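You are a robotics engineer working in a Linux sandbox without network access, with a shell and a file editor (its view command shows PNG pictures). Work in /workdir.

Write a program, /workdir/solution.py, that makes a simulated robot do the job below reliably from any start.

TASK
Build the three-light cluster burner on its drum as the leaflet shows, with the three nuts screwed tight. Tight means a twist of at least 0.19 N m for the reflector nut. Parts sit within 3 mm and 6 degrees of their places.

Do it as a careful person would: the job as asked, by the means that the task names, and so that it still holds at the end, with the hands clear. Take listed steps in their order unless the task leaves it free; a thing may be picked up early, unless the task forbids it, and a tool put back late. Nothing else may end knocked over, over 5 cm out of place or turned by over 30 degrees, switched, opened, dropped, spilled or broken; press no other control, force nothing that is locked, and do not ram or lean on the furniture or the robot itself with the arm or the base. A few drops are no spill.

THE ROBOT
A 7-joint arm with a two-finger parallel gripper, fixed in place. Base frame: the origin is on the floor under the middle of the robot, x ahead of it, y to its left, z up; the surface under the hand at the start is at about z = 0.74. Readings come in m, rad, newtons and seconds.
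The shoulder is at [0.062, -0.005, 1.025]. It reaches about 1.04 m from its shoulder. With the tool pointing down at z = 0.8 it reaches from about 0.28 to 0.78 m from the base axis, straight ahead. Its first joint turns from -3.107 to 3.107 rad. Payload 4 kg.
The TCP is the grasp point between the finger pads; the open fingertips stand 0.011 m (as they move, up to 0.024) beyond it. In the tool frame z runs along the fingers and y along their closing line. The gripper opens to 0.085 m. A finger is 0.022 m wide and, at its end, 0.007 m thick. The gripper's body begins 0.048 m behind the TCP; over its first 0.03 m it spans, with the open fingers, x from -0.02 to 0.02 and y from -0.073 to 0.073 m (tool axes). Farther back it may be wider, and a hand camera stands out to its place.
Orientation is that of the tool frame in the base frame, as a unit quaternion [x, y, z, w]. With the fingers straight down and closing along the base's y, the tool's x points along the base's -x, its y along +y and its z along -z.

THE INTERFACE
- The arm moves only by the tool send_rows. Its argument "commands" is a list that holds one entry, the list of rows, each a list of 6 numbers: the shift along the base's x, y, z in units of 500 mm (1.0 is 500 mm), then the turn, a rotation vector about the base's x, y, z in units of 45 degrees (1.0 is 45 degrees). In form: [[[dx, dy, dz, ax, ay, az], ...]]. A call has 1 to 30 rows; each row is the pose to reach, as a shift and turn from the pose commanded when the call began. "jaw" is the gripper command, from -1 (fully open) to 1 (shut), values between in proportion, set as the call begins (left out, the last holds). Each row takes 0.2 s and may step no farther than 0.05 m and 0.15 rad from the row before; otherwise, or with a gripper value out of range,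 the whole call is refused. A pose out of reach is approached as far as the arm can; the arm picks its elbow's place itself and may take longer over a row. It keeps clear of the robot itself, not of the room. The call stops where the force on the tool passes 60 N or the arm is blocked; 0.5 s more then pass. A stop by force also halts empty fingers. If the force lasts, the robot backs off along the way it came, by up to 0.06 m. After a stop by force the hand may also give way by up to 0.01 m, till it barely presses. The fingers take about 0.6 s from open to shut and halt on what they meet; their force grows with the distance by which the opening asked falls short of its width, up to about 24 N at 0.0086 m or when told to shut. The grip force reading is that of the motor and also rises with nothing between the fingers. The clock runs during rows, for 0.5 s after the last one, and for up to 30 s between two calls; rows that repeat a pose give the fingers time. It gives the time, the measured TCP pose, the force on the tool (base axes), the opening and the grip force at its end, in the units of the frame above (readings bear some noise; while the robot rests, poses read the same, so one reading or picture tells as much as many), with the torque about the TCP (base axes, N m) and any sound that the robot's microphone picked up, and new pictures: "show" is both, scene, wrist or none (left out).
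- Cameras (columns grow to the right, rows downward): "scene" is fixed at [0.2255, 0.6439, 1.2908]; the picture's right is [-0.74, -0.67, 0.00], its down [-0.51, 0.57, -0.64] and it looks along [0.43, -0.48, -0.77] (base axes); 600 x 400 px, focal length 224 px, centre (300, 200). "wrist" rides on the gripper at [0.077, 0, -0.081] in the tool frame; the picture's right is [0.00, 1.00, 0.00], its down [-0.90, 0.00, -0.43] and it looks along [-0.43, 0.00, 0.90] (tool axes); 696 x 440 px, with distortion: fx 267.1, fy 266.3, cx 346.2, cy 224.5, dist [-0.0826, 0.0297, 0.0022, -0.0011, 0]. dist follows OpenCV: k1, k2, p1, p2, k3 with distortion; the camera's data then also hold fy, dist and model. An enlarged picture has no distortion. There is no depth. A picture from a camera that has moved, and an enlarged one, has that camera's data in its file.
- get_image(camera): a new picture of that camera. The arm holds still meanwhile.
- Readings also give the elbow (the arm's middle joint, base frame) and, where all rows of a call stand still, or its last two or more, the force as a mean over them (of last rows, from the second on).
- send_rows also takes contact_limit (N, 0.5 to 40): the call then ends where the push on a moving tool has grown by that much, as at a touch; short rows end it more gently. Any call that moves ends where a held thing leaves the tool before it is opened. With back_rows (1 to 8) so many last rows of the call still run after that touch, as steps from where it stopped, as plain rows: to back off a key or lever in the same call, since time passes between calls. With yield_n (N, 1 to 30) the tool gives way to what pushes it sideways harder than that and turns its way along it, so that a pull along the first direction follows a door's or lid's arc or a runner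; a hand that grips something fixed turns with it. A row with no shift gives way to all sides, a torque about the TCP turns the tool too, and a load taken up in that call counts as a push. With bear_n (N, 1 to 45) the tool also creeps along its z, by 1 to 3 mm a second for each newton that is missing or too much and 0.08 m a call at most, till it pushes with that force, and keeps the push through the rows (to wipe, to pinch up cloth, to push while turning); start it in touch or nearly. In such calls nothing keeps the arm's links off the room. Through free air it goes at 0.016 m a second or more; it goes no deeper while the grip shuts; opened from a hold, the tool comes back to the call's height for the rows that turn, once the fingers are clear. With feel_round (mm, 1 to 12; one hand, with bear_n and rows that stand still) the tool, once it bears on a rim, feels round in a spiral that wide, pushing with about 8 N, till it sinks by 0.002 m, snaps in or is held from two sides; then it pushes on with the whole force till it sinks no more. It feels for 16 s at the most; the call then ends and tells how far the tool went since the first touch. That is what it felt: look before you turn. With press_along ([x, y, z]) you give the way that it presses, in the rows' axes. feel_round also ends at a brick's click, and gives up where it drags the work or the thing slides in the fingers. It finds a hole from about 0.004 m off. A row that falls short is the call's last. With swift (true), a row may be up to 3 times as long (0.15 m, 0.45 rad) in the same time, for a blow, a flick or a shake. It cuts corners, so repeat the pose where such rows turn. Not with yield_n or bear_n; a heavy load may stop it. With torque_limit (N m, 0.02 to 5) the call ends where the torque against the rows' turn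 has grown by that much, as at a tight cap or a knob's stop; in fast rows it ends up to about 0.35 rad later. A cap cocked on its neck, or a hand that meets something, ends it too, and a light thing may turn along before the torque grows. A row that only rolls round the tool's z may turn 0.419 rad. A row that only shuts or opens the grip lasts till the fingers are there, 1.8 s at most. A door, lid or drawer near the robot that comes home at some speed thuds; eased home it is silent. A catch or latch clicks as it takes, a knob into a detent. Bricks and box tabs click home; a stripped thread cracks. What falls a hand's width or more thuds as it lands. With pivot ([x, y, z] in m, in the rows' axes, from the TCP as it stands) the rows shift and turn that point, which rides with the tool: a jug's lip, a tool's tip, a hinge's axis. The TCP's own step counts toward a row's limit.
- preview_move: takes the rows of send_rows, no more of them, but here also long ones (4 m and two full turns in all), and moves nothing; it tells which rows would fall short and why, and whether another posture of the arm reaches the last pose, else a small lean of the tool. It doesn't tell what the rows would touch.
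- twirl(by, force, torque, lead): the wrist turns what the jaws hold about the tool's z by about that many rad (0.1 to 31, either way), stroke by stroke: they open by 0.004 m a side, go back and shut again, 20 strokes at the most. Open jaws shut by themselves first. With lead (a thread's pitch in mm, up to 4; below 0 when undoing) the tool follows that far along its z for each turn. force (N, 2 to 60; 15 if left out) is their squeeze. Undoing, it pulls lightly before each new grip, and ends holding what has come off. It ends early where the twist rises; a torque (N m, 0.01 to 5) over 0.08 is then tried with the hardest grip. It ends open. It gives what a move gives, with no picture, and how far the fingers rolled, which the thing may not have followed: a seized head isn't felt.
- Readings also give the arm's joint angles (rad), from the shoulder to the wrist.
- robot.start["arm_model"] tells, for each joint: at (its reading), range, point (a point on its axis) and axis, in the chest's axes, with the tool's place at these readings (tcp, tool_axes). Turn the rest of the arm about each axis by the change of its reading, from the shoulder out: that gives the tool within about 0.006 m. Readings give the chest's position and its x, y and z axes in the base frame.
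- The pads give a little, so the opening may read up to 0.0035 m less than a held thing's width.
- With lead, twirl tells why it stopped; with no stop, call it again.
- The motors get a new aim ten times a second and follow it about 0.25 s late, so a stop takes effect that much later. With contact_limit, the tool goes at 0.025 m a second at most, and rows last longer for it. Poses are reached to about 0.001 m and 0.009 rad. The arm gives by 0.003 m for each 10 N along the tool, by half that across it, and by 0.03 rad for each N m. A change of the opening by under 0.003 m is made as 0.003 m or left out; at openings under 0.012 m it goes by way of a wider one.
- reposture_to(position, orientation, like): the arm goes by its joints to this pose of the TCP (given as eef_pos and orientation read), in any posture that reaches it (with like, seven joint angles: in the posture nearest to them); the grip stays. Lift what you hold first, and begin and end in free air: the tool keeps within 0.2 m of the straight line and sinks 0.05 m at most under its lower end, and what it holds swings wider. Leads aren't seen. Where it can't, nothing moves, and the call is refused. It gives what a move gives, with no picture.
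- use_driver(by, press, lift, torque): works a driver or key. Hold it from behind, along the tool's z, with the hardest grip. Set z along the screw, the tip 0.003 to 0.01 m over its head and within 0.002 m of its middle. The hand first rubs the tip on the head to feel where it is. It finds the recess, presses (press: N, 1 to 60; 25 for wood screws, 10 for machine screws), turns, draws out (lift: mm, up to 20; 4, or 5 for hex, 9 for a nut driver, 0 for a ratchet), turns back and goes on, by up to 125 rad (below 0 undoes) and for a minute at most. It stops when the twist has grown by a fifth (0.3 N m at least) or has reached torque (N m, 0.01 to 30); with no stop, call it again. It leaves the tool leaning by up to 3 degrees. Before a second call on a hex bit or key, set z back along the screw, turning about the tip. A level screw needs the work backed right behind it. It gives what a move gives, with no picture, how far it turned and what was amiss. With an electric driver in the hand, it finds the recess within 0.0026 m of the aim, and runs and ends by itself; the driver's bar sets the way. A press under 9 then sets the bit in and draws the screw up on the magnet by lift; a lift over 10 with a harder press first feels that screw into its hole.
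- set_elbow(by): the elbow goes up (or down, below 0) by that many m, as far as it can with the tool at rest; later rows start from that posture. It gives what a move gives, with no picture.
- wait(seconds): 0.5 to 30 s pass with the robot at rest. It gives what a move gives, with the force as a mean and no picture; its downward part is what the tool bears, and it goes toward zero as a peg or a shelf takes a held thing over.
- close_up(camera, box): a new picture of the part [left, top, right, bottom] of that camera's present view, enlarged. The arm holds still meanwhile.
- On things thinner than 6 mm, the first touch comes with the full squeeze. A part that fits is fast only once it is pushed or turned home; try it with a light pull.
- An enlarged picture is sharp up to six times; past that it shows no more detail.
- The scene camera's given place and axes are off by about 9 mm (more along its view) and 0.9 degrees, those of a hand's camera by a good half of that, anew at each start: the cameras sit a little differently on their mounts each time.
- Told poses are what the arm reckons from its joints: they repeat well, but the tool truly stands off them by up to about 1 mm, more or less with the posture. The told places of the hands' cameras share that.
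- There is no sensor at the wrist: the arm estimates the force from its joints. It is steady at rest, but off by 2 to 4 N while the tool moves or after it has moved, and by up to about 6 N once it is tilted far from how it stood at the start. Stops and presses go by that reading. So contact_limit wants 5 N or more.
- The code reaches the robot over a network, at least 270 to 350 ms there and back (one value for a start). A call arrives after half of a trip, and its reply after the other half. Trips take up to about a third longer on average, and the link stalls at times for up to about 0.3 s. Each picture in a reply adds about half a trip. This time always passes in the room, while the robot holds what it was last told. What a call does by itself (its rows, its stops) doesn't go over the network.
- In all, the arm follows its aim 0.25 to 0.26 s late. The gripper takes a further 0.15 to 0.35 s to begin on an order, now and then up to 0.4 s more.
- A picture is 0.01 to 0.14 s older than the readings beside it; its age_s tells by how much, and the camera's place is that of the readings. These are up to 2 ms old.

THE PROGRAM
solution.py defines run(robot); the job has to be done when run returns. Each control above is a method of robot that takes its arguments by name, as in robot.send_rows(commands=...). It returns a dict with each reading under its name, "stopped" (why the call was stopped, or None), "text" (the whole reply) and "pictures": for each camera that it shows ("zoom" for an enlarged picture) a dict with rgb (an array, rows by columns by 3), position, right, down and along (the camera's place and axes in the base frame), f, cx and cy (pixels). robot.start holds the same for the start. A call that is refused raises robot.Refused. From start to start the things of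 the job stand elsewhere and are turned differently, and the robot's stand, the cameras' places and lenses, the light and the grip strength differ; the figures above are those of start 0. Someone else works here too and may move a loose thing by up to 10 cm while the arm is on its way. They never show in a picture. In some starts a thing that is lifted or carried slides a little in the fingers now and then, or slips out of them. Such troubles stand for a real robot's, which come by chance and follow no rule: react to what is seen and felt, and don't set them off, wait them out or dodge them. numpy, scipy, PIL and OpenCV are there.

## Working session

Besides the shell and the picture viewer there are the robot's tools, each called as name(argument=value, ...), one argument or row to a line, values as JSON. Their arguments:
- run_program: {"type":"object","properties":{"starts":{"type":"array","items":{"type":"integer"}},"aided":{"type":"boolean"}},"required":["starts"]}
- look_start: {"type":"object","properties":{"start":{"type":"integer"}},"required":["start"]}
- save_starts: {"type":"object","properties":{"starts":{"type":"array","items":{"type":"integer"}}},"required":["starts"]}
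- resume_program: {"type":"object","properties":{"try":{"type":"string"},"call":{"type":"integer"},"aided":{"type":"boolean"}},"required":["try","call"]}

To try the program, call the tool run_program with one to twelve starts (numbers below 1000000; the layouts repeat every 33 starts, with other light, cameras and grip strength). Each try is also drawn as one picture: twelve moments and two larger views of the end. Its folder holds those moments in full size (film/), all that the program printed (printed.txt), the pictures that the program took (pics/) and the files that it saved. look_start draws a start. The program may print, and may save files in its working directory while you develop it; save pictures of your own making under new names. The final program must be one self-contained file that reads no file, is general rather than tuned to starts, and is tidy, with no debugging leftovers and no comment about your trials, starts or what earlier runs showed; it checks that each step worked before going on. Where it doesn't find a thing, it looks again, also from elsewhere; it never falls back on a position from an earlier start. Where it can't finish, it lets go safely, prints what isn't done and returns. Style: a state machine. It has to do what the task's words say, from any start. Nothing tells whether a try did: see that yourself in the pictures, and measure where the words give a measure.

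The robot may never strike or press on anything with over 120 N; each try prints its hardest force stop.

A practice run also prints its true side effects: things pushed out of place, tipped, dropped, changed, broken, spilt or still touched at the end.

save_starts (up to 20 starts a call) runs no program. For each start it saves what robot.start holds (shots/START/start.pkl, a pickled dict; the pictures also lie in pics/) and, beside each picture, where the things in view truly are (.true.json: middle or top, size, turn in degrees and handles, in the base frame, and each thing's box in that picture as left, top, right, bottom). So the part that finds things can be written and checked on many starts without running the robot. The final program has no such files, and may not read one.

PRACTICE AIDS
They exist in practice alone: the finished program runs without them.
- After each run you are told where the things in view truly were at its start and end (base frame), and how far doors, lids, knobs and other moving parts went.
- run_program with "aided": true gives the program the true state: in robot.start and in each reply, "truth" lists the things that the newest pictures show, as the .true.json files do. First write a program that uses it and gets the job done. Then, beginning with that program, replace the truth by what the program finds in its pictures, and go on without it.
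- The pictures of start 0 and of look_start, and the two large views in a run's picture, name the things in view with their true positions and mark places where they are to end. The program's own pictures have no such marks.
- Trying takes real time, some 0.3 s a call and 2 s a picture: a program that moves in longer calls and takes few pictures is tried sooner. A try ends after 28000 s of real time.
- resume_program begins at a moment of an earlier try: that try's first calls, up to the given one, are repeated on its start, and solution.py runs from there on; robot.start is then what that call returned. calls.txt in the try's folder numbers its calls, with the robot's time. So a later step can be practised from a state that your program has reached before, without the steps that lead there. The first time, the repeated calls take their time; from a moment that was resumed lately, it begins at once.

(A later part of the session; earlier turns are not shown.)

```bash
cd /workdir; cat src/d_world.py src/e_arm.py
```

```text
# ---------------------------------------------------------------- what stands on the table

BOARD_HEIGHT = 0.010
BOARD_RIM = 0.008


@dataclass(eq=False)
class Kind:
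    """A sort of part. Heights are along its own axis, or over the drum's foot for seat and entry."""
    name: str
    shape: Shape
    width: float            # across the band that is gripped
    band: tuple             # the stretch of its axis that the fingers may touch
    seat: float = 0.0       # where its foot ends
    entry: float = 0.0      # where its foot first meets what it goes on
    on_posts: bool = True
    either_way: bool = False
    lying: float = 90.0                     # the tilt of its axis when it lies on its side, in degrees
    leaning: tuple = (-110, -70, 70, 110)   # and when it has tipped over a board's edge


SLEEVES = Kind("spacer sleeve", SLEEVE, 0.020, (0.0, 0.020), 0.034, 0.081, either_way=True, leaning=(35, 65))
REFLECTORS = Kind("reflector", REFLECTOR, 0.021, (0.004, 0.024), 0.054, 0.081, on_posts=False, lying=None, leaning=(6,))
NUTS = Kind("nut", NUT, 0.026, (0.0, 0.012), 0.058, 0.081, either_way=True, leaning=(25, 42))
PILOTS = Kind("pilot tube", PILOT, 0.018, (0.067, 0.087), 0.022, 0.078, on_posts=False, lying=87.6)
NOZZLES = Kind("nozzle", NOZZLE, 0.018, (0.0, 0.030), 0.072, 0.081, lying=92)
MANTLES = Kind("mantle", MANTLE, 0.028, (0.0, 0.013), 0.095, 0.104, lying=96)
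HOLDERS = Kind("holder", HOLDER, 0.028, (0.0, 0.023), lying=None, leaning=())
ORDER = (SLEEVES, REFLECTORS, NUTS, PILOTS, NOZZLES, MANTLES)


@dataclass(eq=False)
class Thing:
    kind: Kind
    pose: Pose
    level: float = 0.0      # the height of what it rests on
    score: float = 0.0
    evidence: float = 0.0
    sure: bool = False

    @property
    def shape(self):
        return PILOT_IN_HOLDER if self.kind is PILOTS and self.upright else self.kind.shape

    @property
    def middle(self):
        return self.pose.apply(UP * self.kind.shape.height / 2)

    @property
    def upright(self):
        return self.pose.axis[2] > 0.99


@dataclass(eq=False)
class Seat:
    kind: Kind
    offset: np.ndarray
    filled: bool = False
    tight: bool = False
    tries: int = 0


@dataclass
class Board:
    pose: Pose
    half: np.ndarray

    def outside(self, points):
        """How far the points lie outside its outline; below zero within."""
        return (np.abs(self.pose.local(points)[..., :2]) - self.half).max(-1)

    def corners(self):
        return self.pose.apply([[x * self.half[0], y * self.half[1], 0] for x in (-1, 1) for y in (-1, 1)])


def columns(shape, pose):
    """Rows of (x, y, top, radius): upright cylinders that cover the shape."""
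    points, radii = pose.apply(shape.slices[:, :3]), shape.slices[:, 3]
    return np.c_[points[:, :2], points[:, 2] + radii * np.hypot(*pose.axis[:2]), radii]


@dataclass
class World:
    table: float = 0.74
    drum: Pose = None
    boards: list = field(default_factory=list)
    loose: list = field(default_factory=list)
    seats: list = field(default_factory=lambda: [
        Seat(kind, place + kind.seat * UP) for kind in ORDER for place in (POSTS if kind.on_posts else [0 * UP])])

    def seated(self, seat):
        return self.drum @ Pose(seat.offset)

    def burner(self, drum=None):
        """The drum and what is on it, as (shape, pose)."""
        drum = drum or self.drum
        return [(DRUM, drum)] + [(s.kind.shape, drum @ Pose(s.offset)) for s in self.seats if s.filled]

    def off_boards(self, points):
        return np.min([board.outside(points) for board in self.boards] + [np.ones(np.shape(points)[:-1])], 0)

    def wanted(self, kind):
        return sum(seat.kind is kind and not seat.filled for seat in self.seats)

    def missing(self):
        return [kind for kind in ORDER if sum(t.kind is kind and t.sure for t in self.loose) < self.wanted(kind)]


class Obstacles:
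    """Everything that the hand must keep off, as seen from above.

    The room beyond the things of the job is unknown, so it counts as a slope that rises away from them.
    """

    def __init__(self, world, without=()):
        items = world.burner() + [(t.shape, t.pose) for t in world.loose if t not in without]
        self.columns = np.vstack([columns(*item) for item in items])
        self.world = world
        known = [world.drum.apply(POSTS)[:, :2], [[0, -0.15], [0, 0.15]]] + [b.corners()[:, :2] for b in world.boards]
        self.edges = ConvexHull(np.vstack(known + [t.pose.p[:2] for t in world.loose if t.sure])).equations

    def gaps(self, points):
        """How far each point is beside and above each thing, as two arrays."""
        c = self.columns
        beside = [np.hypot(points[:, :1] - c[:, 0], points[:, 1:2] - c[:, 1]) - c[:, 3]]
        beside += [board.outside(points)[:, None] for board in self.world.boards]
        tops = np.r_[c[:, 2], [self.world.table + BOARD_HEIGHT] * len(self.world.boards)]
        return np.hstack(beside), points[:, 2:] - tops

    def clearance(self, points):
        height = points[:, 2] - self.world.table
        beyond = (points[:, :2] @ self.edges[:, :2].T + self.edges[:, 2]).max(1)
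        return float(min(np.maximum(*self.gaps(points)).min(), height.min(), (0.05 + 0.6 * height - beyond).min()))

    def lift(self, points, beside_by, above_by):
        """How far the points must rise to pass above whatever they are not well beside."""
        beside, above = self.gaps(points)
        lowest = min(above[beside < beside_by].min(initial=1.0), points[:, 2].min() - self.world.table)
        return max(float(above_by - lowest), 0.0)


# ---------------------------------------------------------------- the arm

FULL_OPENING = 0.085
NEAREST = 0.255         # the least distance from shoulder to wrist


def tool_axes(yaw, tilt):
    """Fingers closing level, the camera's side toward yaw, the fingers leaning that way by tilt."""
    return turn(yaw * UP) @ turn([0, -tilt, 0]) @ np.diag([1.0, -1.0, -1.0])


def wrap(angle):
    return (angle + np.pi) % (2 * np.pi) - np.pi


class Arm:
    """Motion, grip and pictures, with a model of what the arm can reach."""

    def __init__(self, robot):
        self.robot = robot
        self.reading = robot.start
        self.aim = self.pose
        self.mount = Pose()
        model = robot.start["arm_model"]
        chest = Pose(robot.start["chest position"], np.array(robot.start["chest axes"]).T)
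        joints = chest.apply(model["point"])
        self.shoulder = np.array([joints[0][0], joints[0][1], joints[1][2]])
        self.upper = np.linalg.norm(joints[3] - joints[1])
        self.fore = np.linalg.norm(joints[5] - joints[3])
        self.hand = np.linalg.norm(chest.apply(model["tcp"]) - joints[5])

    @property
    def pose(self):
        return Pose(self.reading["eef_pos"], Rotation.from_quat(self.reading["orientation"]).as_matrix())

    @property
    def opening(self):
        return self.reading["opening"]

    def bearing(self, point):
        return float(np.arctan2(point[1] - self.shoulder[1], point[0] - self.shoulder[0]))

    def wrist(self, pose):
        return pose.p - self.hand * pose.axis

    @property
    def tangled(self):
        """Whether the wrist has flipped over or wound up, or the elbow has swung far aside."""
        joints = np.abs(self.reading["joint angles"])
        reach = unit(self.wrist(self.pose) - self.shoulder)
        bend = np.cross(reach, self.reading["elbow"] - self.shoulder)
        return joints[4] > 1.9 or joints[6] > 2.8 or angle_between(bend, np.cross(reach, UP)) > 0.8

    def posture(self, pose):
        """The seven joint angles, elbow up, that reach this pose; None if it is out of easy reach."""
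        w = self.wrist(pose) - self.shoulder
        d = np.linalg.norm(w)
        if not NEAREST < d < self.upper + self.fore - 0.002:
            return None
        q1 = np.arctan2(w[1], w[0])
        q4 = np.pi - np.arccos((self.upper ** 2 + self.fore ** 2 - d * d) / (2 * self.upper * self.fore))
        q2 = np.arccos(w[2] / d) - np.arccos((self.upper ** 2 + d * d - self.fore ** 2) / (2 * self.upper * d))
        forearm = turn(q1 * UP) @ turn([0, q2 + q4, 0])
        a, q6, b = Rotation.from_matrix(forearm.T @ pose.R @ np.diag([-1.0, -1.0, 1.0])).as_euler("ZYZ")
        if abs(a) > 2.2:
            a, q6, b = wrap(a + np.pi), -q6, wrap(b + np.pi)
        if abs(q6) > 1.97 or abs(b) > 2.75:
            return None
        return np.array([q1, q2, 0.0, q4, -a, q6, -b])

    def stretch(self, pose):
        """How much farther the wrist could go from the shoulder."""
        return self.upper + self.fore - np.linalg.norm(self.wrist(pose) - self.shoulder)

    def within_reach(self, pose):
        """The pose, drawn in or pushed out as far as the arm's length demands."""
        w = self.wrist(pose) - self.shoulder
        limits = np.sqrt(np.maximum(np.array([NEAREST, self.upper + self.fore - 0.002]) ** 2 - w[2] ** 2, 0))
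        out = np.hypot(w[0], w[1])
        return pose.shifted(unit(w * [1, 1, 0]) * (np.clip(out, *limits) - out))

    def note(self, reply):
        self.reading = reply
        self.aim = self.pose
        return reply

    def send(self, poses, **options):
        """Runs the poses as rows. Tells whether all of them were carried out."""
        for first in range(0, len(poses), 30):
            batch = poses[first:first + 30]
            rows = [[float(x) for x in (*(q.p - self.aim.p) / 0.5, *turn_of(q.R @ self.aim.R.T) / (np.pi / 4))]
                    for q in batch]
            try:
                reply = self.note(self.robot.send_rows(commands=[rows], **options))
            except self.robot.Refused:
                return False
            if reply["stopped"] or "out of reach" in reply["text"]:
                return False
            self.aim = batch[-1].toward(self.pose, 0.5)
        return True

    def between(self, start, goal, share):
        """A pose on the straight way, turning so that the wrist never winds past its end."""
        yaws = [np.arctan2(q.R[0, 1], -q.R[1, 1]) for q in (start, goal)]
        yaws = [self.bearing(q.p) + wrap(yaw - self.bearing(q.p)) for q, yaw in zip((start, goal), yaws)]
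        a, b = (Pose(q.p, turn(-yaw * UP) @ q.R) for q, yaw in zip((start, goal), yaws))
        level = a.toward(b, share)
        return self.within_reach(Pose(level.p, turn((yaws[0] + share * (yaws[1] - yaws[0])) * UP) @ level.R))

    def path(self, start, goal, step=0.045):
        """Rows from start to goal, with a soft start and end."""
        samples = [self.between(start, goal, s) for s in np.linspace(0, 1, 9)]
        count = 8 * max(max(np.linalg.norm(b.p - a.p) / step, np.linalg.norm(turn_of(b.R @ a.R.T)) / 0.13)
                        for a, b in itertools.pairwise(samples))
        speeds = np.r_[0.5, np.ones(int(np.ceil(max(count - 1, 0)))), 0.5]
        return [self.between(start, goal, s) for s in np.cumsum(speeds) / speeds.sum()]

    def jaw(self, opening):
        return float(np.clip(1 - 2 * opening / FULL_OPENING, -1, 1))

    def move(self, *goals, step=0.045, opening=None, **options):
        poses, start = [], self.aim
        for goal in goals:
            poses += self.path(start, goal, step)
            start = goal
        if opening is not None:
            options["jaw"] = self.jaw(opening)
        return self.send(poses + poses[-1:], **options)

    def settle(self, pose):
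        """Comes to rest at a pose close by, as exactly as the arm can."""
        for _ in range(3):
            self.aim = self.pose
            if not self.move(pose, step=0.02) or np.linalg.norm(self.pose.p - pose.p) < 0.0003:
                break
        return np.linalg.norm(self.pose.p - pose.p) < 0.002

    def grip(self, opening):
        self.send([self.aim], jaw=self.jaw(opening))

    def twirl(self, **options):
        """Turns what is between the fingers. Tells whether the twist rose to the torque, and the turn per stroke."""
        reply = self.note(self.robot.twirl(**options))
        return "twist" in (reply["stopped"] or ""), reply.get("fingers rolled", 0.0) / max(reply.get("strokes", 0), 1)

    def reposture(self, pose):
        """Goes to the pose by the joints, with the elbow up."""
        posture = self.posture(pose)
        try:
            self.note(self.robot.reposture_to(
                position=[float(x) for x in pose.p], like=None if posture is None else [float(x) for x in posture],
                orientation=[float(x) for x in Rotation.from_matrix(pose.R).as_quat()]))
        except self.robot.Refused:
            return False
        return np.linalg.norm(self.pose.p - pose.p) < 0.005

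    def vantage(self, point, height, tilt=0.25, side=0.0):
        """A pose this high over the point, from which it is seen clear of the fingers; near the tilt and side asked."""
        options = [(t, s) for t in np.arange(-0.5, 1.1, 0.05) for s in side + np.arange(-3, 4) * 0.2]
        for t, s in sorted(options, key=lambda o: abs(o[0] - tilt) + abs(o[1] - side)):
            camera = Pose(R=tool_axes(self.bearing(point) + s, t)) @ CAMERA_IN_TOOL
            ray = camera.R @ [0, -0.22, 1]
            pose = Pose(point - camera.p + ray * (height + camera.p[2]) / ray[2], camera.R @ CAMERA_IN_TOOL.R.T)
            if self.posture(pose) is not None and self.stretch(pose) > 0.015:
                return pose
        return None

    def look(self, point, half):
        """An enlarged picture that spans half to either side of the point, up and down."""
        lens = self.robot.start["pictures"]["wrist"]
        size = np.array(lens["rgb"].shape[1::-1], float)
        q = (self.pose @ CAMERA_IN_TOOL @ self.mount).local(point)
        extent = size * np.clip(lens["f"] * half / max(q[2], 0.02) / size[1], 1 / 12, 0.48)
        middle = np.array([lens["cx"], lens["cy"]]) + lens["f"] * q[:2] / max(q[2], 0.02)
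        middle = np.clip(middle, extent, size - extent)
        reply = self.robot.close_up(camera="wrist", box=[float(x) for x in (*middle - extent, *middle + extent)])
        return View(reply["pictures"]["zoom"], self.opening, self.mount, max(q[2], 0.02))
```

```bash
cd /workdir; cat src/i_job.py
```

```text
# ---------------------------------------------------------------- the job

SAFE_HEIGHT = 0.32      # over the table; the leaflet is lower
FAN = (-0.25, 1.2)      # the bearings between which the hand goes to look round
TILES = [(0.55, -0.3), (0.37, -0.35), (0.37, 0.3), (0.40, 0.9), (0.57, 1.2), (0.56, 0.75), (0.55, 0.25), (0.72, -0.1),
         (0.72, 0.35), (0.73, 0.78), (0.74, 1.2), (0.89, 1.15), (0.89, 0.8)]    # as distance and bearing
SWEEPS = [(0.0, 0.0, 0.0), (0.08, -0.2, 0.15), (-0.06, 0.2, -0.12)]     # farther out, farther round, seen from aside
CLOSE_VIEWS = [(0.15, -0.1, 1.7), (0.11, 0.7, 0.6), (0.13, 0.0, 0.0), (0.11, 0.7, -0.6), (0.15, -0.1, -1.7)]
THREAD = 0.008          # how far above its seat a nut comes to rest on the thread
PITCH = 1.5             # mm
TIGHT = 0.22            # N m, a little over the 0.19 that is asked for
TRIES = 8


class Hand:
    """Moves the hand, and what it holds, clear of everything that is known."""

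    def __init__(self, arm, world):
        self.arm, self.world = arm, world
        self.kind = self.held = None

    @property
    def part(self):
        return self.arm.pose @ self.held

    @property
    def load(self):
        return [(self.kind.shape, self.part)] if self.held else []

    @property
    def empty(self):
        return not self.held or self.arm.opening < self.kind.width - 0.0065

    def let_go(self):
        self.arm.grip(max(self.arm.opening, self.kind.width) + 0.008)
        self.kind = self.held = None

    def rise(self, by):
        return self.arm.move(self.arm.aim.shifted(by * UP), step=0.015)

    def lower(self, pose, step=0.002, limit=7):
        """Goes slowly to the pose, or until the hand feels something. Tells how far short it ends."""
        self.arm.move(pose, step=step, contact_limit=limit)
        return self.arm.pose.p[2] - pose.p[2]

    def go_up(self):
        top = self.world.table + SAFE_HEIGHT
        if self.arm.pose.p[2] < top - 0.02:
            self.arm.move(self.arm.aim.shifted((top - self.arm.aim.p[2]) * UP))

    def untangle(self):
        """Takes up the plain posture again, high up and with the hand in line with the forearm."""
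        arm = self.arm
        self.go_up()
        bearing = np.clip(arm.bearing(arm.pose.p), 0.2, 0.9)
        R = tool_axes(bearing, 0.75)
        plain = Pose(arm.shoulder + 0.30 * heading(bearing) + 0.28 * UP + arm.hand * R[:, 2], R)
        arm.move(Pose(plain.p, swing(arm.aim.axis, plain.axis) @ arm.aim.R))
        if not arm.reposture(plain):
            arm.move(plain)
            arm.reposture(plain)

    def route(self, goal, opening):
        """The poses by way of which the goal is reached: up, across and down, as low as is safe."""
        arm, obstacles = self.arm, Obstacles(self.world)
        points = hand_points(*{round(arm.opening, 3), round(opening or arm.opening, 3)})
        if self.held:
            points = np.vstack([points, self.held.apply(part_points(self.kind.shape))])
        start = arm.aim
        count = np.linalg.norm(goal.p - start.p) / 0.015 + np.linalg.norm(turn_of(goal.R @ start.R.T)) / 0.08
        shares = np.linspace(0, 1, int(count) + 3)
        lifts = np.array([obstacles.lift(arm.between(start, goal, s).apply(points), 0.012, 0.022 if self.held else 0.014)
                          for s in shares])
        first, last = min(((a, max(((lifts[1:] - (1 - shares[1:]) * a) / shares[1:]).max(), 0))
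                           for a in np.linspace(lifts[0], lifts.max(), 6)), key=sum)
        return [q.shifted(by * UP) for q, by in ((start, first), (goal, last)) if by > 0.001] + [goal]

    def travel(self, goal, opening=None):
        for attempt in range(2 if goal else 0):
            if attempt or (self.arm.tangled and not self.held):
                self.untangle()
            if self.arm.move(*self.route(goal, opening), opening=opening):
                return True
            if self.held and self.empty:
                break
        return False

    def overlook(self, point, half, aside=0.0):
        """A picture of the point from high above, taken from aside (toward the middle of the table) if asked."""
        arm = self.arm
        out = np.clip(gap_xy(point, arm.shoulder), 0.36, 0.78)
        bearing = np.clip(arm.bearing(point) + aside / out * np.sign(np.mean(FAN) - arm.bearing(point)), *FAN)
        pose = arm.vantage(np.r_[arm.shoulder[:2], self.world.table] + out * heading(bearing), SAFE_HEIGHT)
        for attempt in range(2 if pose else 0):
            if attempt or arm.tangled:
                self.untangle()
            self.go_up()
            if arm.move(pose, opening=None if self.held else FULL_OPENING):
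                break
        return arm.look(point, half)


class Job:
    """The state machine. Each state is a method that does one step, checks it and returns the next state."""

    def __init__(self, robot):
        self.arm, self.world = Arm(robot), World()
        self.hand, self.planner = Hand(self.arm, self.world), Planner(self.arm, self.world)
        self.views, self.sweeps = [], 0
        self.seat = self.thing = self.grasp = self.goal = None
        self.last_place = self.grip_on_seat = None
        self.too_high = 0.0
        self.trouble = None

    def run(self):
        state = self.get_ready
        while state:
            try:
                state = state()
            except self.arm.robot.Refused as refusal:
                state = None if state == self.withdraw else self.fail(f"the robot refused a call ({refusal})")

    def fail(self, why):
        self.trouble = why
        return self.withdraw

    def retry(self, state, why):
        """Counts a setback against the seat in work, and goes on with the state unless there were too many."""
        print(f"{self.seat.kind.name}: {why}")
        self.seat.tries += 1
        return state if self.seat.tries <= TRIES else self.fail(why)

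    # ---- finding the drum and the parts

    def get_ready(self):
        self.hand.untangle()
        return self.survey

    def survey(self):
        """Looks over the whole table, from other places each time."""
        if self.sweeps == len(SWEEPS):
            return self.fail(f"no {self.seat.kind.name} was found" if self.seat else "the drum was not found")
        out, around, aside = SWEEPS[self.sweeps]
        origin = np.r_[self.arm.shoulder[:2], self.world.table + BOARD_HEIGHT]
        self.views = [self.hand.overlook(origin + (r + out) * heading(b + around), 0.155, aside) for r, b in TILES]
        self.sweeps += 1
        return self.take_stock if self.world.drum else self.find_drum

    def find_drum(self):
        """Tries the likeliest places from high up; the true drum then calibrates the camera from close by."""
        arm, world = self.arm, self.world
        for top in bright_discs(self.views, world.table + 0.034, 0.059):
            views = [self.hand.overlook(top, 0.1, aside) for aside in (0.0, 0.2)]
            mount, drum = calibrate(views, top - 0.034 * UP)
            if drum_rating(views, mount, drum) < 0.55:
                continue
            arm.mount, top = mount, drum.apply(0.04 * UP)
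            for height, tilt, side in CLOSE_VIEWS:
                pose = arm.vantage(top, height, tilt, side)
                if pose and arm.move(pose):
                    views.append(arm.look(top, 0.08))
            for reach in (0.006, 0.003, 0.0015, 0.001, 0.001):
                mount, drum = adjust(views, DRUM, mount, drum, reach)
            if drum_rating(views, mount, drum) > 0.55:
                arm.mount, world.drum, world.table = mount, drum, drum.p[2]
                self.views = [view.remounted(mount) for view in self.views]
                world.boards = find_boards(self.views, world.table)
                return self.take_stock
        return self.survey

    def take_stock(self):
        """Recognises the parts in the latest views; doubtful ones are looked at again from elsewhere."""
        world = self.world
        for view in self.views:
            Finder(view, world).observe()
        for thing in sorted((t for t in world.loose if not t.sure), key=lambda t: -t.score):
            if thing in world.loose and world.missing():
                Finder(self.hand.overlook(thing.middle, 0.06, aside=0.16), world).observe()
        world.loose = [t for t in world.loose if t.sure]
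        return self.survey if world.missing() and self.sweeps < 2 else self.choose

    def search(self):
        """Looks round the place where a part went missing."""
        self.views, self.sweeps = [self.hand.overlook(self.last_place, 0.16)], 0
        return self.take_stock

    def track_burner(self, view, doubtful=None):
        """Measures the drum afresh in a close view, not trusting the doubtful seat. Tells whether it is there."""
        world = self.world
        trusted = replace(world, seats=[s for s in world.seats if s is not doubtful])
        screens = [(doubtful.kind.shape, world.seated(doubtful))] if doubtful else self.hand.load
        drum, score = locate_burner(view, trusted, world.drum, screens)
        if score > 0.33:
            world.drum = drum
        return score > 0.33

    def find_burner(self, then):
        """Looks from above for the drum, which is not where it was, and then goes on with the given state."""
        world = self.world
        height, radius = (0.034, 0.059) if world.wanted(REFLECTORS) else (0.058, 0.070)
        for aside in (0.0, 0.16):
            top = world.drum.apply(height * UP)
            view = self.hand.overlook(top, 0.19, aside)
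            found = [locate_burner(view, world, Pose(place - height * UP, R @ world.drum.R), self.hand.load, 5 * MM)
                     for place in [top] + bright_discs([view], top[2], radius) for R in THIRD_OF_A_TURN[::3]]
            drum, score = max(found, key=lambda f: f[1])
            if score > 0.45:
                world.drum = drum
                return self.retry(then, "the drum had to be found again")
        return self.fail("the drum was lost from sight")

    # ---- fetching a part

    def choose(self):
        """Picks the next seat, the farthest first, and the part for it; or a part that is in that one's way."""
        world, planner = self.world, self.planner
        waiting = [s for s in world.seats if not s.filled]
        if not waiting:
            return self.inspect
        self.seat = max((s for s in waiting if s.kind is waiting[0].kind),
                        key=lambda s: round(gap_xy(world.seated(s).p, self.arm.shoulder), 2))
        things = [t for t in world.loose if t.kind is self.seat.kind and t.sure]
        if not things:
            return self.survey
        plans = [(grasp, t) for t in things if (grasp := planner.choose(t, self.seat))]
        plans = plans or [(planner.choose(b), b) for t in things if (b := planner.blocker(t, self.seat))]
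        if not plans:
            self.last_place = things[0].middle
            return self.retry(self.search, "it cannot be grasped where it is")
        self.grasp, self.thing = min(plans, key=lambda p: p[0].cost)
        return self.approach

    def approach(self):
        """Hovers over the part and measures it, and its neighbours, from close by."""
        thing, world = self.thing, self.world
        self.last_place = thing.middle
        stand = self.arm.vantage(thing.middle, 0.13) if self.seat.tries % 2 else None
        if not self.hand.travel(stand or self.grasp.pose.shifted(HOVER * UP), self.grasp.opening):
            return self.retry(self.choose, "the hand did not get there")
        half = max(0.05, thing.shape.radius + 0.02, thing.shape.height * 0.7)
        Finder(self.arm.look(thing.middle, half), world).observe(wanted=thing)
        world.loose = [t for t in world.loose if t.sure]
        again = [t for t in world.loose if t.kind is thing.kind and np.linalg.norm(t.middle - thing.middle) < 0.008]
        if not again:
            return self.retry(self.search if world.missing() else self.choose, "a part is not where it was")
        self.thing = again[0]
        self.grasp = self.planner.choose(self.thing, self.seat if thing.kind is self.seat.kind else None)
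        return self.pick if self.grasp else self.retry(self.choose, "there is no room for the fingers")

    def pick(self):
        arm, hand, thing, grasp = self.arm, self.hand, self.thing, self.grasp
        kind, fingers = thing.kind, grasp.pose.apply(hand_points(grasp.opening))
        top = columns(kind.shape, thing.pose)[:, 2].max() + 0.007 * thing.upright
        above = grasp.pose.shifted(np.clip(top + 0.003 - fingers[:, 2].min(), 0.012, HOVER) * UP)
        if not (hand.travel(grasp.pose.shifted(HOVER * UP), grasp.opening) and arm.settle(above)):
            return self.retry(self.choose, "the hand did not get there")
        if hand.lower(grasp.pose, step=0.004) > 0.004:
            hand.rise(HOVER)
            return self.retry(self.search, "the fingers met something")
        arm.grip(0.0)
        if not kind.width - 0.0045 < arm.opening < grasp.opening - 0.003:
            arm.grip(grasp.opening)
            hand.rise(HOVER)
            return self.retry(self.search, "the fingers did not close on the part")
        self.world.loose.remove(thing)
        if thing.shape is PILOT_IN_HOLDER:
            self.world.loose.append(Thing(HOLDERS, thing.pose, thing.level, sure=True))
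        hand.kind, hand.held = kind, centred(kind, arm.pose.inverse() @ grasp.pose @ grasp.held)
        hand.rise(0.045)
        if hand.empty:
            return self.recover
        return self.carry if kind is self.seat.kind else self.park

    def recover(self):
        """The part has left the fingers."""
        self.last_place = np.r_[self.arm.pose.p[:2], self.world.table]
        self.hand.let_go()
        return self.retry(self.search, "a part slipped out of the fingers")

    def measure_held(self, view):
        held, score = locate_held(view, self.hand.kind, self.hand.held)
        if score > 0.3:
            self.hand.held = held

    def park(self):
        """Puts the part down on a free spot: to be gripped anew, or out of another's way."""
        arm, hand, kind = self.arm, self.hand, self.hand.kind
        self.measure_held(arm.look(hand.part.apply(kind.shape.height / 2 * UP), max(0.035, kind.shape.height * 0.7, kind.shape.radius)))
        if not self.put_down():
            return self.recover if hand.empty else self.fail("there is no place to put a part down")
        return self.retry(self.choose, f"a {kind.name} was put down for now")

    def put_down(self):
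        arm, hand, kind = self.arm, self.hand, self.hand.kind
        pose = self.planner.parking(kind, hand.held) or self.grasp.pose
        if not (hand.travel(pose.shifted(HOVER * UP)) and arm.settle(pose.shifted(0.014 * UP))):
            return False
        hand.lower(pose.shifted(-0.001 * UP))
        level = self.world.table + BOARD_HEIGHT * (self.world.off_boards(hand.part.p) < 0)
        thing = Thing(kind, hand.part, level, sure=True)
        if thing.upright:
            thing.pose = Pose(np.r_[thing.pose.p[:2], thing.level], swing(thing.pose.axis, UP) @ thing.pose.R)
        self.world.loose.append(thing)
        hand.let_go()
        hand.rise(HOVER)
        return True

    # ---- fitting a part

    def carry(self):
        """Brings the part near its seat and measures both in one picture, until they agree with the plan."""
        arm, hand, world, seat = self.arm, self.hand, self.world, self.seat
        kind = seat.kind
        self.goal = None
        for sighting in range(4):
            before = self.goal
            self.goal = self.planner.seating(seat, hand.held, Obstacles(world), like=before)[1]
            if not self.goal:
                return self.park
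            if before and angle_between(before.axis, self.goal.axis) < 0.1 and gap_xy(before.p, self.goal.p) < 0.008:
                break
            back = np.cross(self.goal.R[:, 1], UP) * (0.05 if kind is REFLECTORS else 0.025)
            if not hand.travel(self.goal.shifted((kind.entry - kind.seat + 0.022) * UP + back)):
                return self.recover if hand.empty else self.retry(self.carry, "the hand did not get to the drum")
            middle = hand.part.apply(kind.shape.height / 2 * UP)
            entry = world.seated(seat).apply((kind.entry - kind.seat) * UP)
            half = {REFLECTORS: 0.09, PILOTS: 0.06}.get(kind, 0.045)
            view = arm.look(middle if kind is REFLECTORS else (middle + entry) / 2, half)
            self.measure_held(view)
            if not self.track_burner(view):
                return self.find_burner(self.carry)
        return self.insert

    def insert(self):
        """Lowers the part onto its post or into its hole, by touch."""
        arm, hand, seat = self.arm, self.hand, self.seat
        kind = seat.kind
        depth = kind.entry - kind.seat
        above = self.goal.shifted((depth + 0.005) * UP)
        arrived = arm.move(above.shifted(0.012 * UP), step=0.02) and arm.settle(above)
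        short = hand.lower(self.goal.shifted(-0.003 * UP)) - 0.003 if arrived else depth
        if arrived and short > depth - 0.004 and seat.tries and not hand.empty:
            arm.send([arm.aim] * 5, bear_n=8, feel_round=3, press_along=[0, 0, -1])
            short = hand.lower(Pose(np.r_[arm.pose.p[:2], self.goal.p[2] - 0.003], self.goal.R)) - 0.003
        slack = 0.011 if kind is NUTS else 0.0015
        if arrived and slack < short < depth - 0.0015 and not hand.empty:
            short = hand.lower(arm.aim.shifted(-(short + 0.005) * UP), step=0.001, limit=16) - 0.005
        if short > slack + 0.001 and not hand.empty:
            hand.rise(depth - short + 0.02)
            if not hand.empty:
                return self.retry(self.carry, "it did not go on")
        slipped = hand.empty
        hand.let_go()
        seat.filled, self.too_high = True, short
        self.grip_on_seat = self.world.seated(seat).inverse() @ self.goal
        return self.screw if kind is NUTS and not slipped else self.step_back

    def turning_pose(self):
        return self.planner.turning(self.seat, min(self.too_high, THREAD))

    def regrip_nut(self):
        """Brings the open fingers round the nut again, from straight above."""
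        arm, hand = self.arm, self.hand
        if not hand.travel(self.turning_pose().shifted(0.04 * UP), NUTS.width + 0.010):
            return self.retry(self.check, "the hand did not get to the drum")
        if not self.track_burner(arm.look(self.world.seated(self.seat).p, 0.045), self.seat):
            return self.find_burner(self.check)
        pose = self.turning_pose()
        if not arm.settle(pose.shifted(0.016 * UP)) or hand.lower(pose) > 0.004:
            return self.retry(self.step_back, "the fingers met something")
        return self.tighten

    def screw(self):
        """Goes on from where the nut was let go, if the hand stands well there."""
        arm, pose = self.arm, self.turning_pose()
        if arm.tangled or angle_between(arm.pose.axis, pose.axis) > 0.08 or abs(arm.pose.p[2] - pose.p[2]) > 0.006:
            self.hand.rise(0.02)
            return self.regrip_nut
        arm.settle(Pose(pose.p, swing(arm.pose.axis, pose.axis) @ arm.pose.R))
        return self.tighten

    def tighten(self):
        """Runs the nut down until the twist rises, then turns on with the hardest grip."""
        arm, seat = self.arm, self.seat
        lowest = self.planner.turning(seat, 0.0).p[2]
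        for by in (31, 31, 31, 8) if self.too_high > 0.002 else (8,):
            seat.tight, pace = arm.twirl(by=by, force=15, torque=TIGHT, lead=PITCH)
            if arm.pose.p[2] < lowest - 0.001:
                self.hand.rise(lowest - arm.pose.p[2])
            if seat.tight or pace < 2:
                break
        if seat.tight or pace > 0.1:
            arm.twirl(by=1.5, force=60, torque=0.45)
            seat.tight = seat.tight or arm.twirl(by=1.0, force=60, torque=TIGHT)[0]
        return self.step_back

    def step_back(self):
        kind = self.seat.kind
        if self.arm.opening < kind.width + 0.004:
            self.arm.grip(kind.width + 0.008)
        self.hand.rise(min(kind.shape.height, 0.03) + 0.02)
        return self.check

    def check(self):
        """Sees whether the part sits on its seat, from a second place if it does not seem to."""
        arm, world, seat = self.arm, self.world, self.seat
        kind, score = seat.kind, None
        middle = world.seated(seat).apply(0.7 * kind.shape.height * UP)
        for tilt in (0.0, 0.7):
            if tilt or np.linalg.norm(arm.pose.p - middle) > 0.1:
                self.hand.travel(arm.vantage(middle, 0.11, tilt), FULL_OPENING)
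            view = arm.look(middle, kind.shape.radius + 0.03)
            if not self.track_burner(view, seat):
                continue
            self.too_high, score = height_on_seat(view, world, seat) or (0.0, 0.0)
            if score > 0.4 and self.too_high < (0.006 if kind is PILOTS else 0.002):
                self.sweeps = 0
                if kind is NUTS and not seat.tight and seat.tries < 2:
                    return self.retry(self.regrip_nut, "no twist was felt")
                return self.choose
        if score is None:
            return self.find_burner(self.check)
        if score < 0.3:
            seat.filled, self.last_place = False, middle
            return self.retry(self.search, "it is not on its seat")
        return self.retry(self.regrip_nut if kind is NUTS else self.press_home, "it sits too high")

    def press_home(self):
        arm, hand, kind = self.arm, self.hand, self.seat.kind
        pose = (self.world.seated(self.seat) @ self.grip_on_seat).shifted(self.too_high * UP)
        if hand.travel(pose.shifted(0.05 * UP), kind.width + 0.010) and hand.lower(pose, step=0.004) < 0.004:
            arm.grip(0.0)
            hand.lower(arm.aim.shifted(-(self.too_high + 0.003) * UP), step=0.001, limit=18)
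        return self.step_back

    # ---- the end

    def inspect(self):
        """Sees from two sides whether the parts that stand free are all still there."""
        arm, world = self.arm, self.world
        middle, views = world.drum.apply(0.1 * UP), []
        for side in (0.8, -0.8):
            if self.hand.travel(arm.vantage(middle, 0.12, 0.3, side), FULL_OPENING):
                views.append(arm.look(middle, 0.08))
        views = [view for view in views if self.track_burner(view)]
        if not views:
            return self.find_burner(self.inspect)
        for seat in (s for s in world.seats if s.kind in (PILOTS, MANTLES)):
            scores = [found[1] for view in views if (found := height_on_seat(view, world, seat))]
            if scores and max(scores) < 0.3:
                self.seat, seat.filled, self.last_place = seat, False, middle
                return self.retry(self.search, "it is no longer on its seat")
        return self.withdraw

    def withdraw(self):
        if not self.hand.empty:
            self.put_down()
        self.hand.go_up()
        if self.trouble:
            left = [f"{self.world.wanted(kind)} x {kind.name}" for kind in ORDER if self.world.wanted(kind)]
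            print(f"Stopped: {self.trouble}. Not fitted: {', '.join(left) or 'nothing, but the last part is not home'}.")
        elif not all(seat.tight for seat in self.world.seats if seat.kind is NUTS):
            print("The burner is built, but the twist of a nut could not be confirmed.")
        else:
            print("The burner is built.")


def run(robot):
    Job(robot).run()
```

```bash
cd /workdir; cat src/f_plan.py src/g_see.py
```

```text
# ---------------------------------------------------------------- grasps and placings

PAD = 0.011             # half the width of a finger pad
PAD_MARGIN = 0.0022     # how far the pads stay above a part's foot
TURNING_MARGIN = 0.0035
LEANS = np.radians([-38, 62])
HOVER = 0.06


def box_points(xs, ys, zs, step):
    """Points on the surface of a box."""
    ticks = [np.linspace(a, b, int(np.ceil(abs(b - a) / step)) + 1) for a, b in (xs, ys, zs)]
    points = np.stack(np.meshgrid(*ticks), -1).reshape(-1, 3)
    return points[np.any((points == points.min(0)) | (points == points.max(0)), 1)]


HAND_BODY = MM * np.vstack([box_points((-19, 19), (-77, 77), (-100, -66), 16),
                            box_points((-46, 46), (-46, 46), (-310, -104), 46),
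                            box_points((60, 106), (-24, 24), (-126, -82), 16),
                            box_points((-62, -30), (-22, 22), (-120, -82), 22)])


@functools.cache
def hand_points(*openings):
    """Points on the hand, in the tool's frame, with the fingers at each of these openings."""
    parts = [HAND_BODY]
    for opening in openings:
        y, z = opening / 2 / MM, fingertip(opening) / MM
        finger = MM * np.vstack([box_points((-11, 11), (y, y + 7), (z - 6, z), 7.5),
                                 box_points((-11, 11), (y, y + 13), (z - 36, z - 7), 7.5),
                                 box_points((-15, 15), (y + 14, y + 33), (z - 56, z - 38), 12),
                                 box_points((-18, 18), (y + 34, y + 48), (z - 80, z - 58), 14)])
        parts += [finger, finger * [1, -1, 1]]
    return np.vstack(parts)


def part_points(shape):
    """Points round a part, in its own frame."""
    ring = heading(np.linspace(0, 2 * np.pi, 20 if shape.radius > 0.03 else 8, endpoint=False))
    return np.vstack([[*s[:2], h] + s[3] * ring for s, h in zip(shape.slices, np.r_[0, shape.slices[1:, 2]])])


def lean_of(held):
    """How far the tool leans when the part that it holds stands upright."""
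    return float(np.arctan2(held.axis[0], -held.axis[2]))


def centred(kind, held):
    """The part as the closing pads leave it: midway between them and square to them."""
    middle = held.apply(UP * np.mean(kind.band))
    return held.turned(swing(held.axis, held.axis * [1, 0, 1]), middle).shifted([0, -middle[1], 0])


def flipped(thing):
    return thing.pose.turned(turn(np.pi * thing.pose.R[:, 0]), thing.middle)


@dataclass
class Grasp:
    pose: Pose
    held: Pose      # the part in the tool's frame
    opening: float
    cost: float


class Planner:
    """Chooses how to take a part and how to hold the hand when it is put down."""

    def __init__(self, arm, world):
        self.arm, self.world = arm, world

    def strain(self, pose, rise):
        """What the pose costs the arm, which must also get there from rise above; inf if it cannot."""
        postures = [self.arm.posture(q) for q in (pose, pose.shifted(rise * UP))]
        if postures[0] is None or postures[1] is None:
            return np.inf
        short = max(0.02 - self.arm.stretch(pose.shifted(rise * UP)), 0)
        return 0.15 * abs(postures[0][6]) + 0.3 * np.hypot(*pose.axis[:2]) + 25 * short

    @staticmethod
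    def crowding(obstacles, points, floor):
        """What nearness to other things costs; the floor on which the part stands does not count."""
        if obstacles.clearance(points) < 0.0008:
            return np.inf
        high = points[points[:, 2] > floor + 0.012]
        low = points[points[:, 2] <= floor + 0.012] + 0.008 * UP
        return 2.0 * max(1 - obstacles.clearance(np.vstack([high, low])) / 0.010, 0) ** 2

    @staticmethod
    def fits(kind, lean):
        """Whether a part held with this lean can be put on its seat."""
        if kind is PILOTS and np.radians(27) < lean < np.radians(52):
            return False    # its head would hide its foot from the camera
        return LEANS[0] <= lean <= LEANS[1]

    def grasps(self, thing, obstacles, square=True):
        """Ways to take the thing, the easiest first. Square ones close at right angles to its axis."""
        kind, axis = thing.kind, thing.pose.axis
        yaws = self.arm.bearing(thing.middle) + np.radians(np.arange(-150, 151, 15))
        if square and not thing.upright:
            yaws = np.arctan2(axis[1], axis[0]) + np.array([0, np.pi])
        aligned = [] if thing.upright else [s * np.arccos(abs(axis[2])) for s in (-1, 1)]
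        tilts = [t for t in [*np.radians(np.r_[-36:0:4, 0:63:3]), *aligned] if LEANS[0] - 0.1 < t < LEANS[1]]
        poses = [thing.pose, flipped(thing)] if kind.either_way and axis[2] < 0.3 else [thing.pose]
        found = []
        for part, yaw, tilt in itertools.product(poses, yaws, tilts):
            R = tool_axes(yaw, tilt)
            lean = lean_of(Pose(R=R.T @ part.R))
            height = kind.band[0] + PAD_MARGIN + PAD * (abs(np.cos(lean)) + abs(np.sin(lean)))
            if not (square and LEANS[0] <= lean <= LEANS[1]):
                height = np.mean(kind.band)
            pose = Pose(part.apply(height * UP) - (fingertip(kind.width) - PAD) * R[:, 2], R)
            found.append((self.strain(pose, HOVER), pose, part))
        across = kind.width if square else np.hypot(kind.width, kind.band[1] - kind.band[0])
        for strain, pose, part in sorted((f for f in found if f[0] < np.inf), key=lambda f: f[0]):
            for play, rise in ((0.014, 0), (0.007, 0), (0.007, 0.004), (0.007, 0.008), (0.006, 0.011)):
                points = hand_points(across + play, kind.width)
                raised = pose.shifted(UP * max(self.floor_lift(pose.apply(points)), rise))
                held = raised.inverse() @ part
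                touch = self.touch(kind, held)
                crowding = self.crowding(obstacles, raised.apply(points), thing.pose.p[2])
                if crowding < np.inf and touch > 0.005:
                    cost = strain + crowding + 60 * (0.014 - play) + 200 * max(0.010 - touch, 0) + 50 * rise
                    yield strain, Grasp(raised, held, across + play, cost)
                if crowding == 0:
                    break

    def floor_lift(self, points):
        floor = np.full(len(points), self.world.table)
        for board in self.world.boards:
            floor[board.outside(points) < 0.001] = self.world.table + BOARD_HEIGHT
        return max(float((floor + 0.0018 - points[:, 2]).max()), 0.0)

    @staticmethod
    def touch(kind, held):
        """How long a stretch of the part's band lies between the pads."""
        line = held.apply(np.arange(*kind.band, 0.0005)[:, None] * UP)
        return 0.0005 * np.sum((np.abs(line[:, 0]) < PAD) & (line[:, 2] < fingertip(kind.width)))

    def seating(self, seat, held, obstacles, like=None):
        """The best (cost, tool pose) that brings the held part to its seat, turned as it may be or like this pose."""
        kind, target = seat.kind, self.world.seated(seat)
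        if not self.fits(kind, lean_of(held)):
            return np.inf, None
        rise = kind.entry - kind.seat + 0.004
        yaws = THIRDS if kind is REFLECTORS else np.radians(np.arange(0, 360, 12))
        points = hand_points(kind.width + 0.008)
        poses = [Pose(target.p, turn(yaw * UP) @ target.R) @ held.inverse() for yaw in yaws]
        best = (np.inf, None)
        strains = [self.strain(q, rise) + 0.4 * (angle_between(q.R[:, 1], like.R[:, 1]) if like else 0) for q in poses]
        for strain, pose in sorted(zip(strains, poses), key=lambda o: o[0]):
            if strain >= best[0]:
                break
            cost = strain + self.crowding(obstacles, pose.apply(points), target.p[2] + kind.band[0])
            best = min(best, (cost, pose), key=lambda o: o[0])
        return best

    def turning(self, seat, height):
        """The tool's pose for turning a nut this high over its seat: along the post, as nearly as it reaches."""
        middle = self.world.seated(seat).p + (height + TURNING_MARGIN + PAD) * UP
        for tilt in np.radians(np.arange(0, 8, 0.5)):
            R = tool_axes(self.arm.bearing(middle), tilt)
            pose = Pose(middle - (fingertip(NUTS.width) - PAD) * R[:, 2], R)
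            if self.arm.stretch(pose) > 0.004:
                break
        return pose

    def choose(self, thing, seat=None, also_without=None):
        """The best grasp that takes the thing to its seat; failing that, one that gets it to a better start."""
        obstacles = Obstacles(self.world, without=(thing, also_without))
        seatings = {}

        def onward(grasp):
            lean = lean_of(grasp.held)
            key = round(lean, 2), round(grasp.held.R[1, 0], 2) * (thing.kind is REFLECTORS)
            if key not in seatings:
                seatings[key] = self.seating(seat, grasp.held, obstacles)[0] if seat else np.inf
            if seatings[key] < np.inf:
                return seatings[key]
            if thing.kind is not PILOTS and LEANS[0] <= lean <= LEANS[1]:
                return 4.0
            lies = any(LEANS[0] <= wrap(lean + quarter) <= LEANS[1] for quarter in (-np.pi / 2, np.pi / 2))
            return 8.0 if lies else np.inf

        best = None
        for square in (True, False)[:1 if thing.upright else 2]:
            for strain, grasp in self.grasps(thing, obstacles, square):
                grasp.cost += onward(grasp) if square else 9.0
                if grasp.cost < (best.cost if best else np.inf):
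                    best = grasp
                if best and strain > best.cost - (0 if seat and square else 4 * (best.cost // 4)):
                    break
            if best:
                break
        return best

    def blocker(self, thing, seat):
        """A neighbour that can be taken, and without which the thing could be taken too."""
        near = [t for t in self.world.loose if t is not thing and t.kind is not HOLDERS]
        for other in sorted(near, key=lambda t: gap_xy(t.middle, thing.middle) - t.kind.shape.radius)[:3]:
            if self.choose(thing, seat, also_without=other) and self.choose(other):
                return other
        return None

    def parking(self, kind, held):
        """A pose that puts the held part on a free spot of a board: standing if it can, else lying head outward."""
        obstacles = Obstacles(self.world)
        spots = np.vstack([b.pose.apply(grid(b.half.min() - kind.shape.radius - 0.025, 0.025))
                           for b in self.world.boards])
        size = max(kind.shape.radius, kind.shape.height / 2)
        room = obstacles.gaps(spots)[0][:, :len(obstacles.columns)].min(1) - size
        rating = np.minimum(room, 0.07) - 0.3 * np.abs(np.hypot(*(spots - self.arm.shoulder)[:, :2].T) - 0.44)
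        lean, hand = lean_of(held), hand_points(kind.width + 0.008)
        part, middle = held.apply(part_points(kind.shape)), held.apply(UP * kind.shape.height / 2)
        best = (np.inf, None)
        for i in [i for i in np.argsort(-rating) if room[i] > 0.015][:8]:
            bearing = self.arm.bearing(spots[i])
            for tilt, side in itertools.product(lean + np.radians([0, -90, 90]), np.radians(np.arange(-150, 151, 15))):
                R = tool_axes(bearing + side, np.clip(wrap(tilt), *LEANS))
                axis = R @ held.axis
                stands = axis[2] > 0.99 and kind is not PILOTS
                if not stands and (abs(axis[2]) > 0.2 or kind is REFLECTORS):
                    continue
                pose = Pose(np.r_[(spots[i] - R @ middle)[:2], spots[i, 2] - (part @ R[2]).min()], R)
                pose = pose.shifted(UP * self.floor_lift(pose.apply(hand)))
                cost = self.strain(pose, HOVER) - 10 * (rating[i] - rating.max())
                cost += 0 if stands else 2 + angle_between(axis, heading(bearing))
                if cost < best[0]:
                    cost += self.crowding(obstacles, pose.apply(hand), spots[i, 2])
                    best = min(best, (cost, pose), key=lambda o: o[0])
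        return best[1]


# ---------------------------------------------------------------- measuring things

def adjust(views, shape, mount, drum, reach):
    """Adjusts the camera's mounting and the drum's pose together."""
    def adjusted(x):
        return mount @ Pose(x[:3], turn(x[3:6])), Pose(drum.p + x[6:9], turn(x[9] * UP) @ drum.R)

    def place(x):
        new_mount, new_drum = adjusted(x)
        return [(v.told @ new_mount).inverse() @ new_drum for v in views]

    sightings = [(v, *v.remounted(mount).visible_edges(shape, drum)) for v in views]
    spread = [0.006, 0.006, 0.010, 0.015, 0.015, 0.015, 0.01, 0.01, 0.002, 0.1]
    return adjusted(solve_edges(sightings, place, spread, reach))


def drum_rating(views, mount, drum):
    return float(np.mean([support(v.remounted(mount), DRUM, drum) for v in views]))


def calibrate(views, place):
    """Finds the camera's mounting and the pose of the bare drum near place. Gives (mount, drum)."""
    results = []
    for depth in (0.0, -0.013, 0.013):
        mount, drum = Pose([0, 0, depth]), Pose(place)
        for reach in (0.012, 0.006, 0.003):
            mount, drum = adjust(views, Shape(DRUM.bodies[0]), mount, drum, reach)
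        drum = max((drum @ Pose(R=R) for R in THIRD_OF_A_TURN), key=lambda d: drum_rating(views, mount, d))
        for reach in (0.004, 0.002, 0.001, 0.001):
            mount, drum = adjust(views, DRUM, mount, drum, reach)
        results.append((mount, drum))
    return max(results, key=lambda r: drum_rating(views, *r))


def locate_burner(view, world, drum, others=(), reach=3 * MM):
    """Measures the drum near this pose, by its own edges and those of the parts on it. Gives (pose, support)."""
    items, rows = world.burner(drum), []
    for shape, pose in items:
        points, tangents = view.visible_edges(shape, pose, [i for i in items if i[1] is not pose] + list(others))
        on_drum = drum.inverse() @ pose
        rows.append(np.c_[on_drum.apply(points), tangents @ on_drum.R.T])
    points, tangents = np.hsplit(np.vstack(rows), 2)
    inward = view.camera.inverse()
    for width in (reach, 1 * MM):
        def moved(x, drum=drum):
            return Pose(drum.p + [x[0], x[1], 0], turn(x[2] * UP) @ drum.R)

        spread = [width, width, 0.015]
        drum = moved(solve_edges([(view, points, tangents)], lambda x: [inward @ moved(x)], spread, width))
    return drum, view.support(drum, points, tangents)


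def height_on_seat(view, world, seat):
    """Measures how far a part stands above its seat. Gives (height, support), or None if it is hidden."""
    shape, home = seat.kind.shape, world.seated(seat)
    others = [(DRUM, world.drum)] + [(s.kind.shape, world.seated(s)) for s in world.seats if s.filled and s is not seat]
    if len(view.visible_edges(shape, home, others)[0]) < 45:
        return None
    heights = np.r_[-0.002:0.006:0.0005, 0.006:seat.kind.entry - seat.kind.seat + 0.001:0.001]
    best = max(heights, key=lambda h: support(view, shape, home.shifted(h * UP), others))
    pose = fit([view], shape, home.shifted(best * UP), [0.3 * MM, 0.3 * MM, 1 * MM, 0.005, 0.005, 0], others=others)
    return pose.p[2] - home.p[2], support(view, shape, pose, others)


def locate_held(view, kind, held):
    """Measures how a part sits in the fingers, though it may have slid or tipped. Gives (held, support)."""
    shape, tool = kind.shape, view.tool
    grip = tool.apply([0, 0, fingertip(kind.width) - PAD])
    expected = tool @ held
    usual = len(view.visible_edges(shape, expected)[0])

    def refined(pose):
        for reach in (2.5 * MM, 1 * MM):
            spread = [reach, reach / 2, reach, 0.02, 0.06, 0.05 * (shape is REFLECTOR)]
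            pose = fit([view], shape, pose, spread, reach, tool.R)
        points, tangents = view.visible_edges(shape, pose)
        between = Planner.touch(kind, tool.inverse() @ pose) > 0.001
        return pose, view.support(pose, points, tangents) * min(1.0, len(points) / (0.7 * usual + 1)) * between

    def slid(pose, search):
        shifts = grid(search, 0.8 * MM, tool.R.T[[0, 2]])
        scores = slide(view, shape, pose, shifts)
        return pose.shifted(shifts[np.argmax(scores)]), scores.max()

    pose, score = refined(expected)
    if score < 0.7:
        spins = THIRD_OF_A_TURN[::3] if shape is REFLECTOR else []
        guesses = [expected.turned(turn(a * tool.R[:, 1]), grip) for a in np.radians(np.arange(-75, 76, 5))]
        guesses = sorted((slid(g, 0.014) for g in guesses + [expected @ Pose(R=R) for R in spins]), key=lambda g: -g[1])
        other, better = max((refined(g) for g, _ in guesses[:5]), key=lambda f: f[1])
        if better > score + 0.05:
            pose, score = other, better
    return tool.inverse() @ pose, score
```

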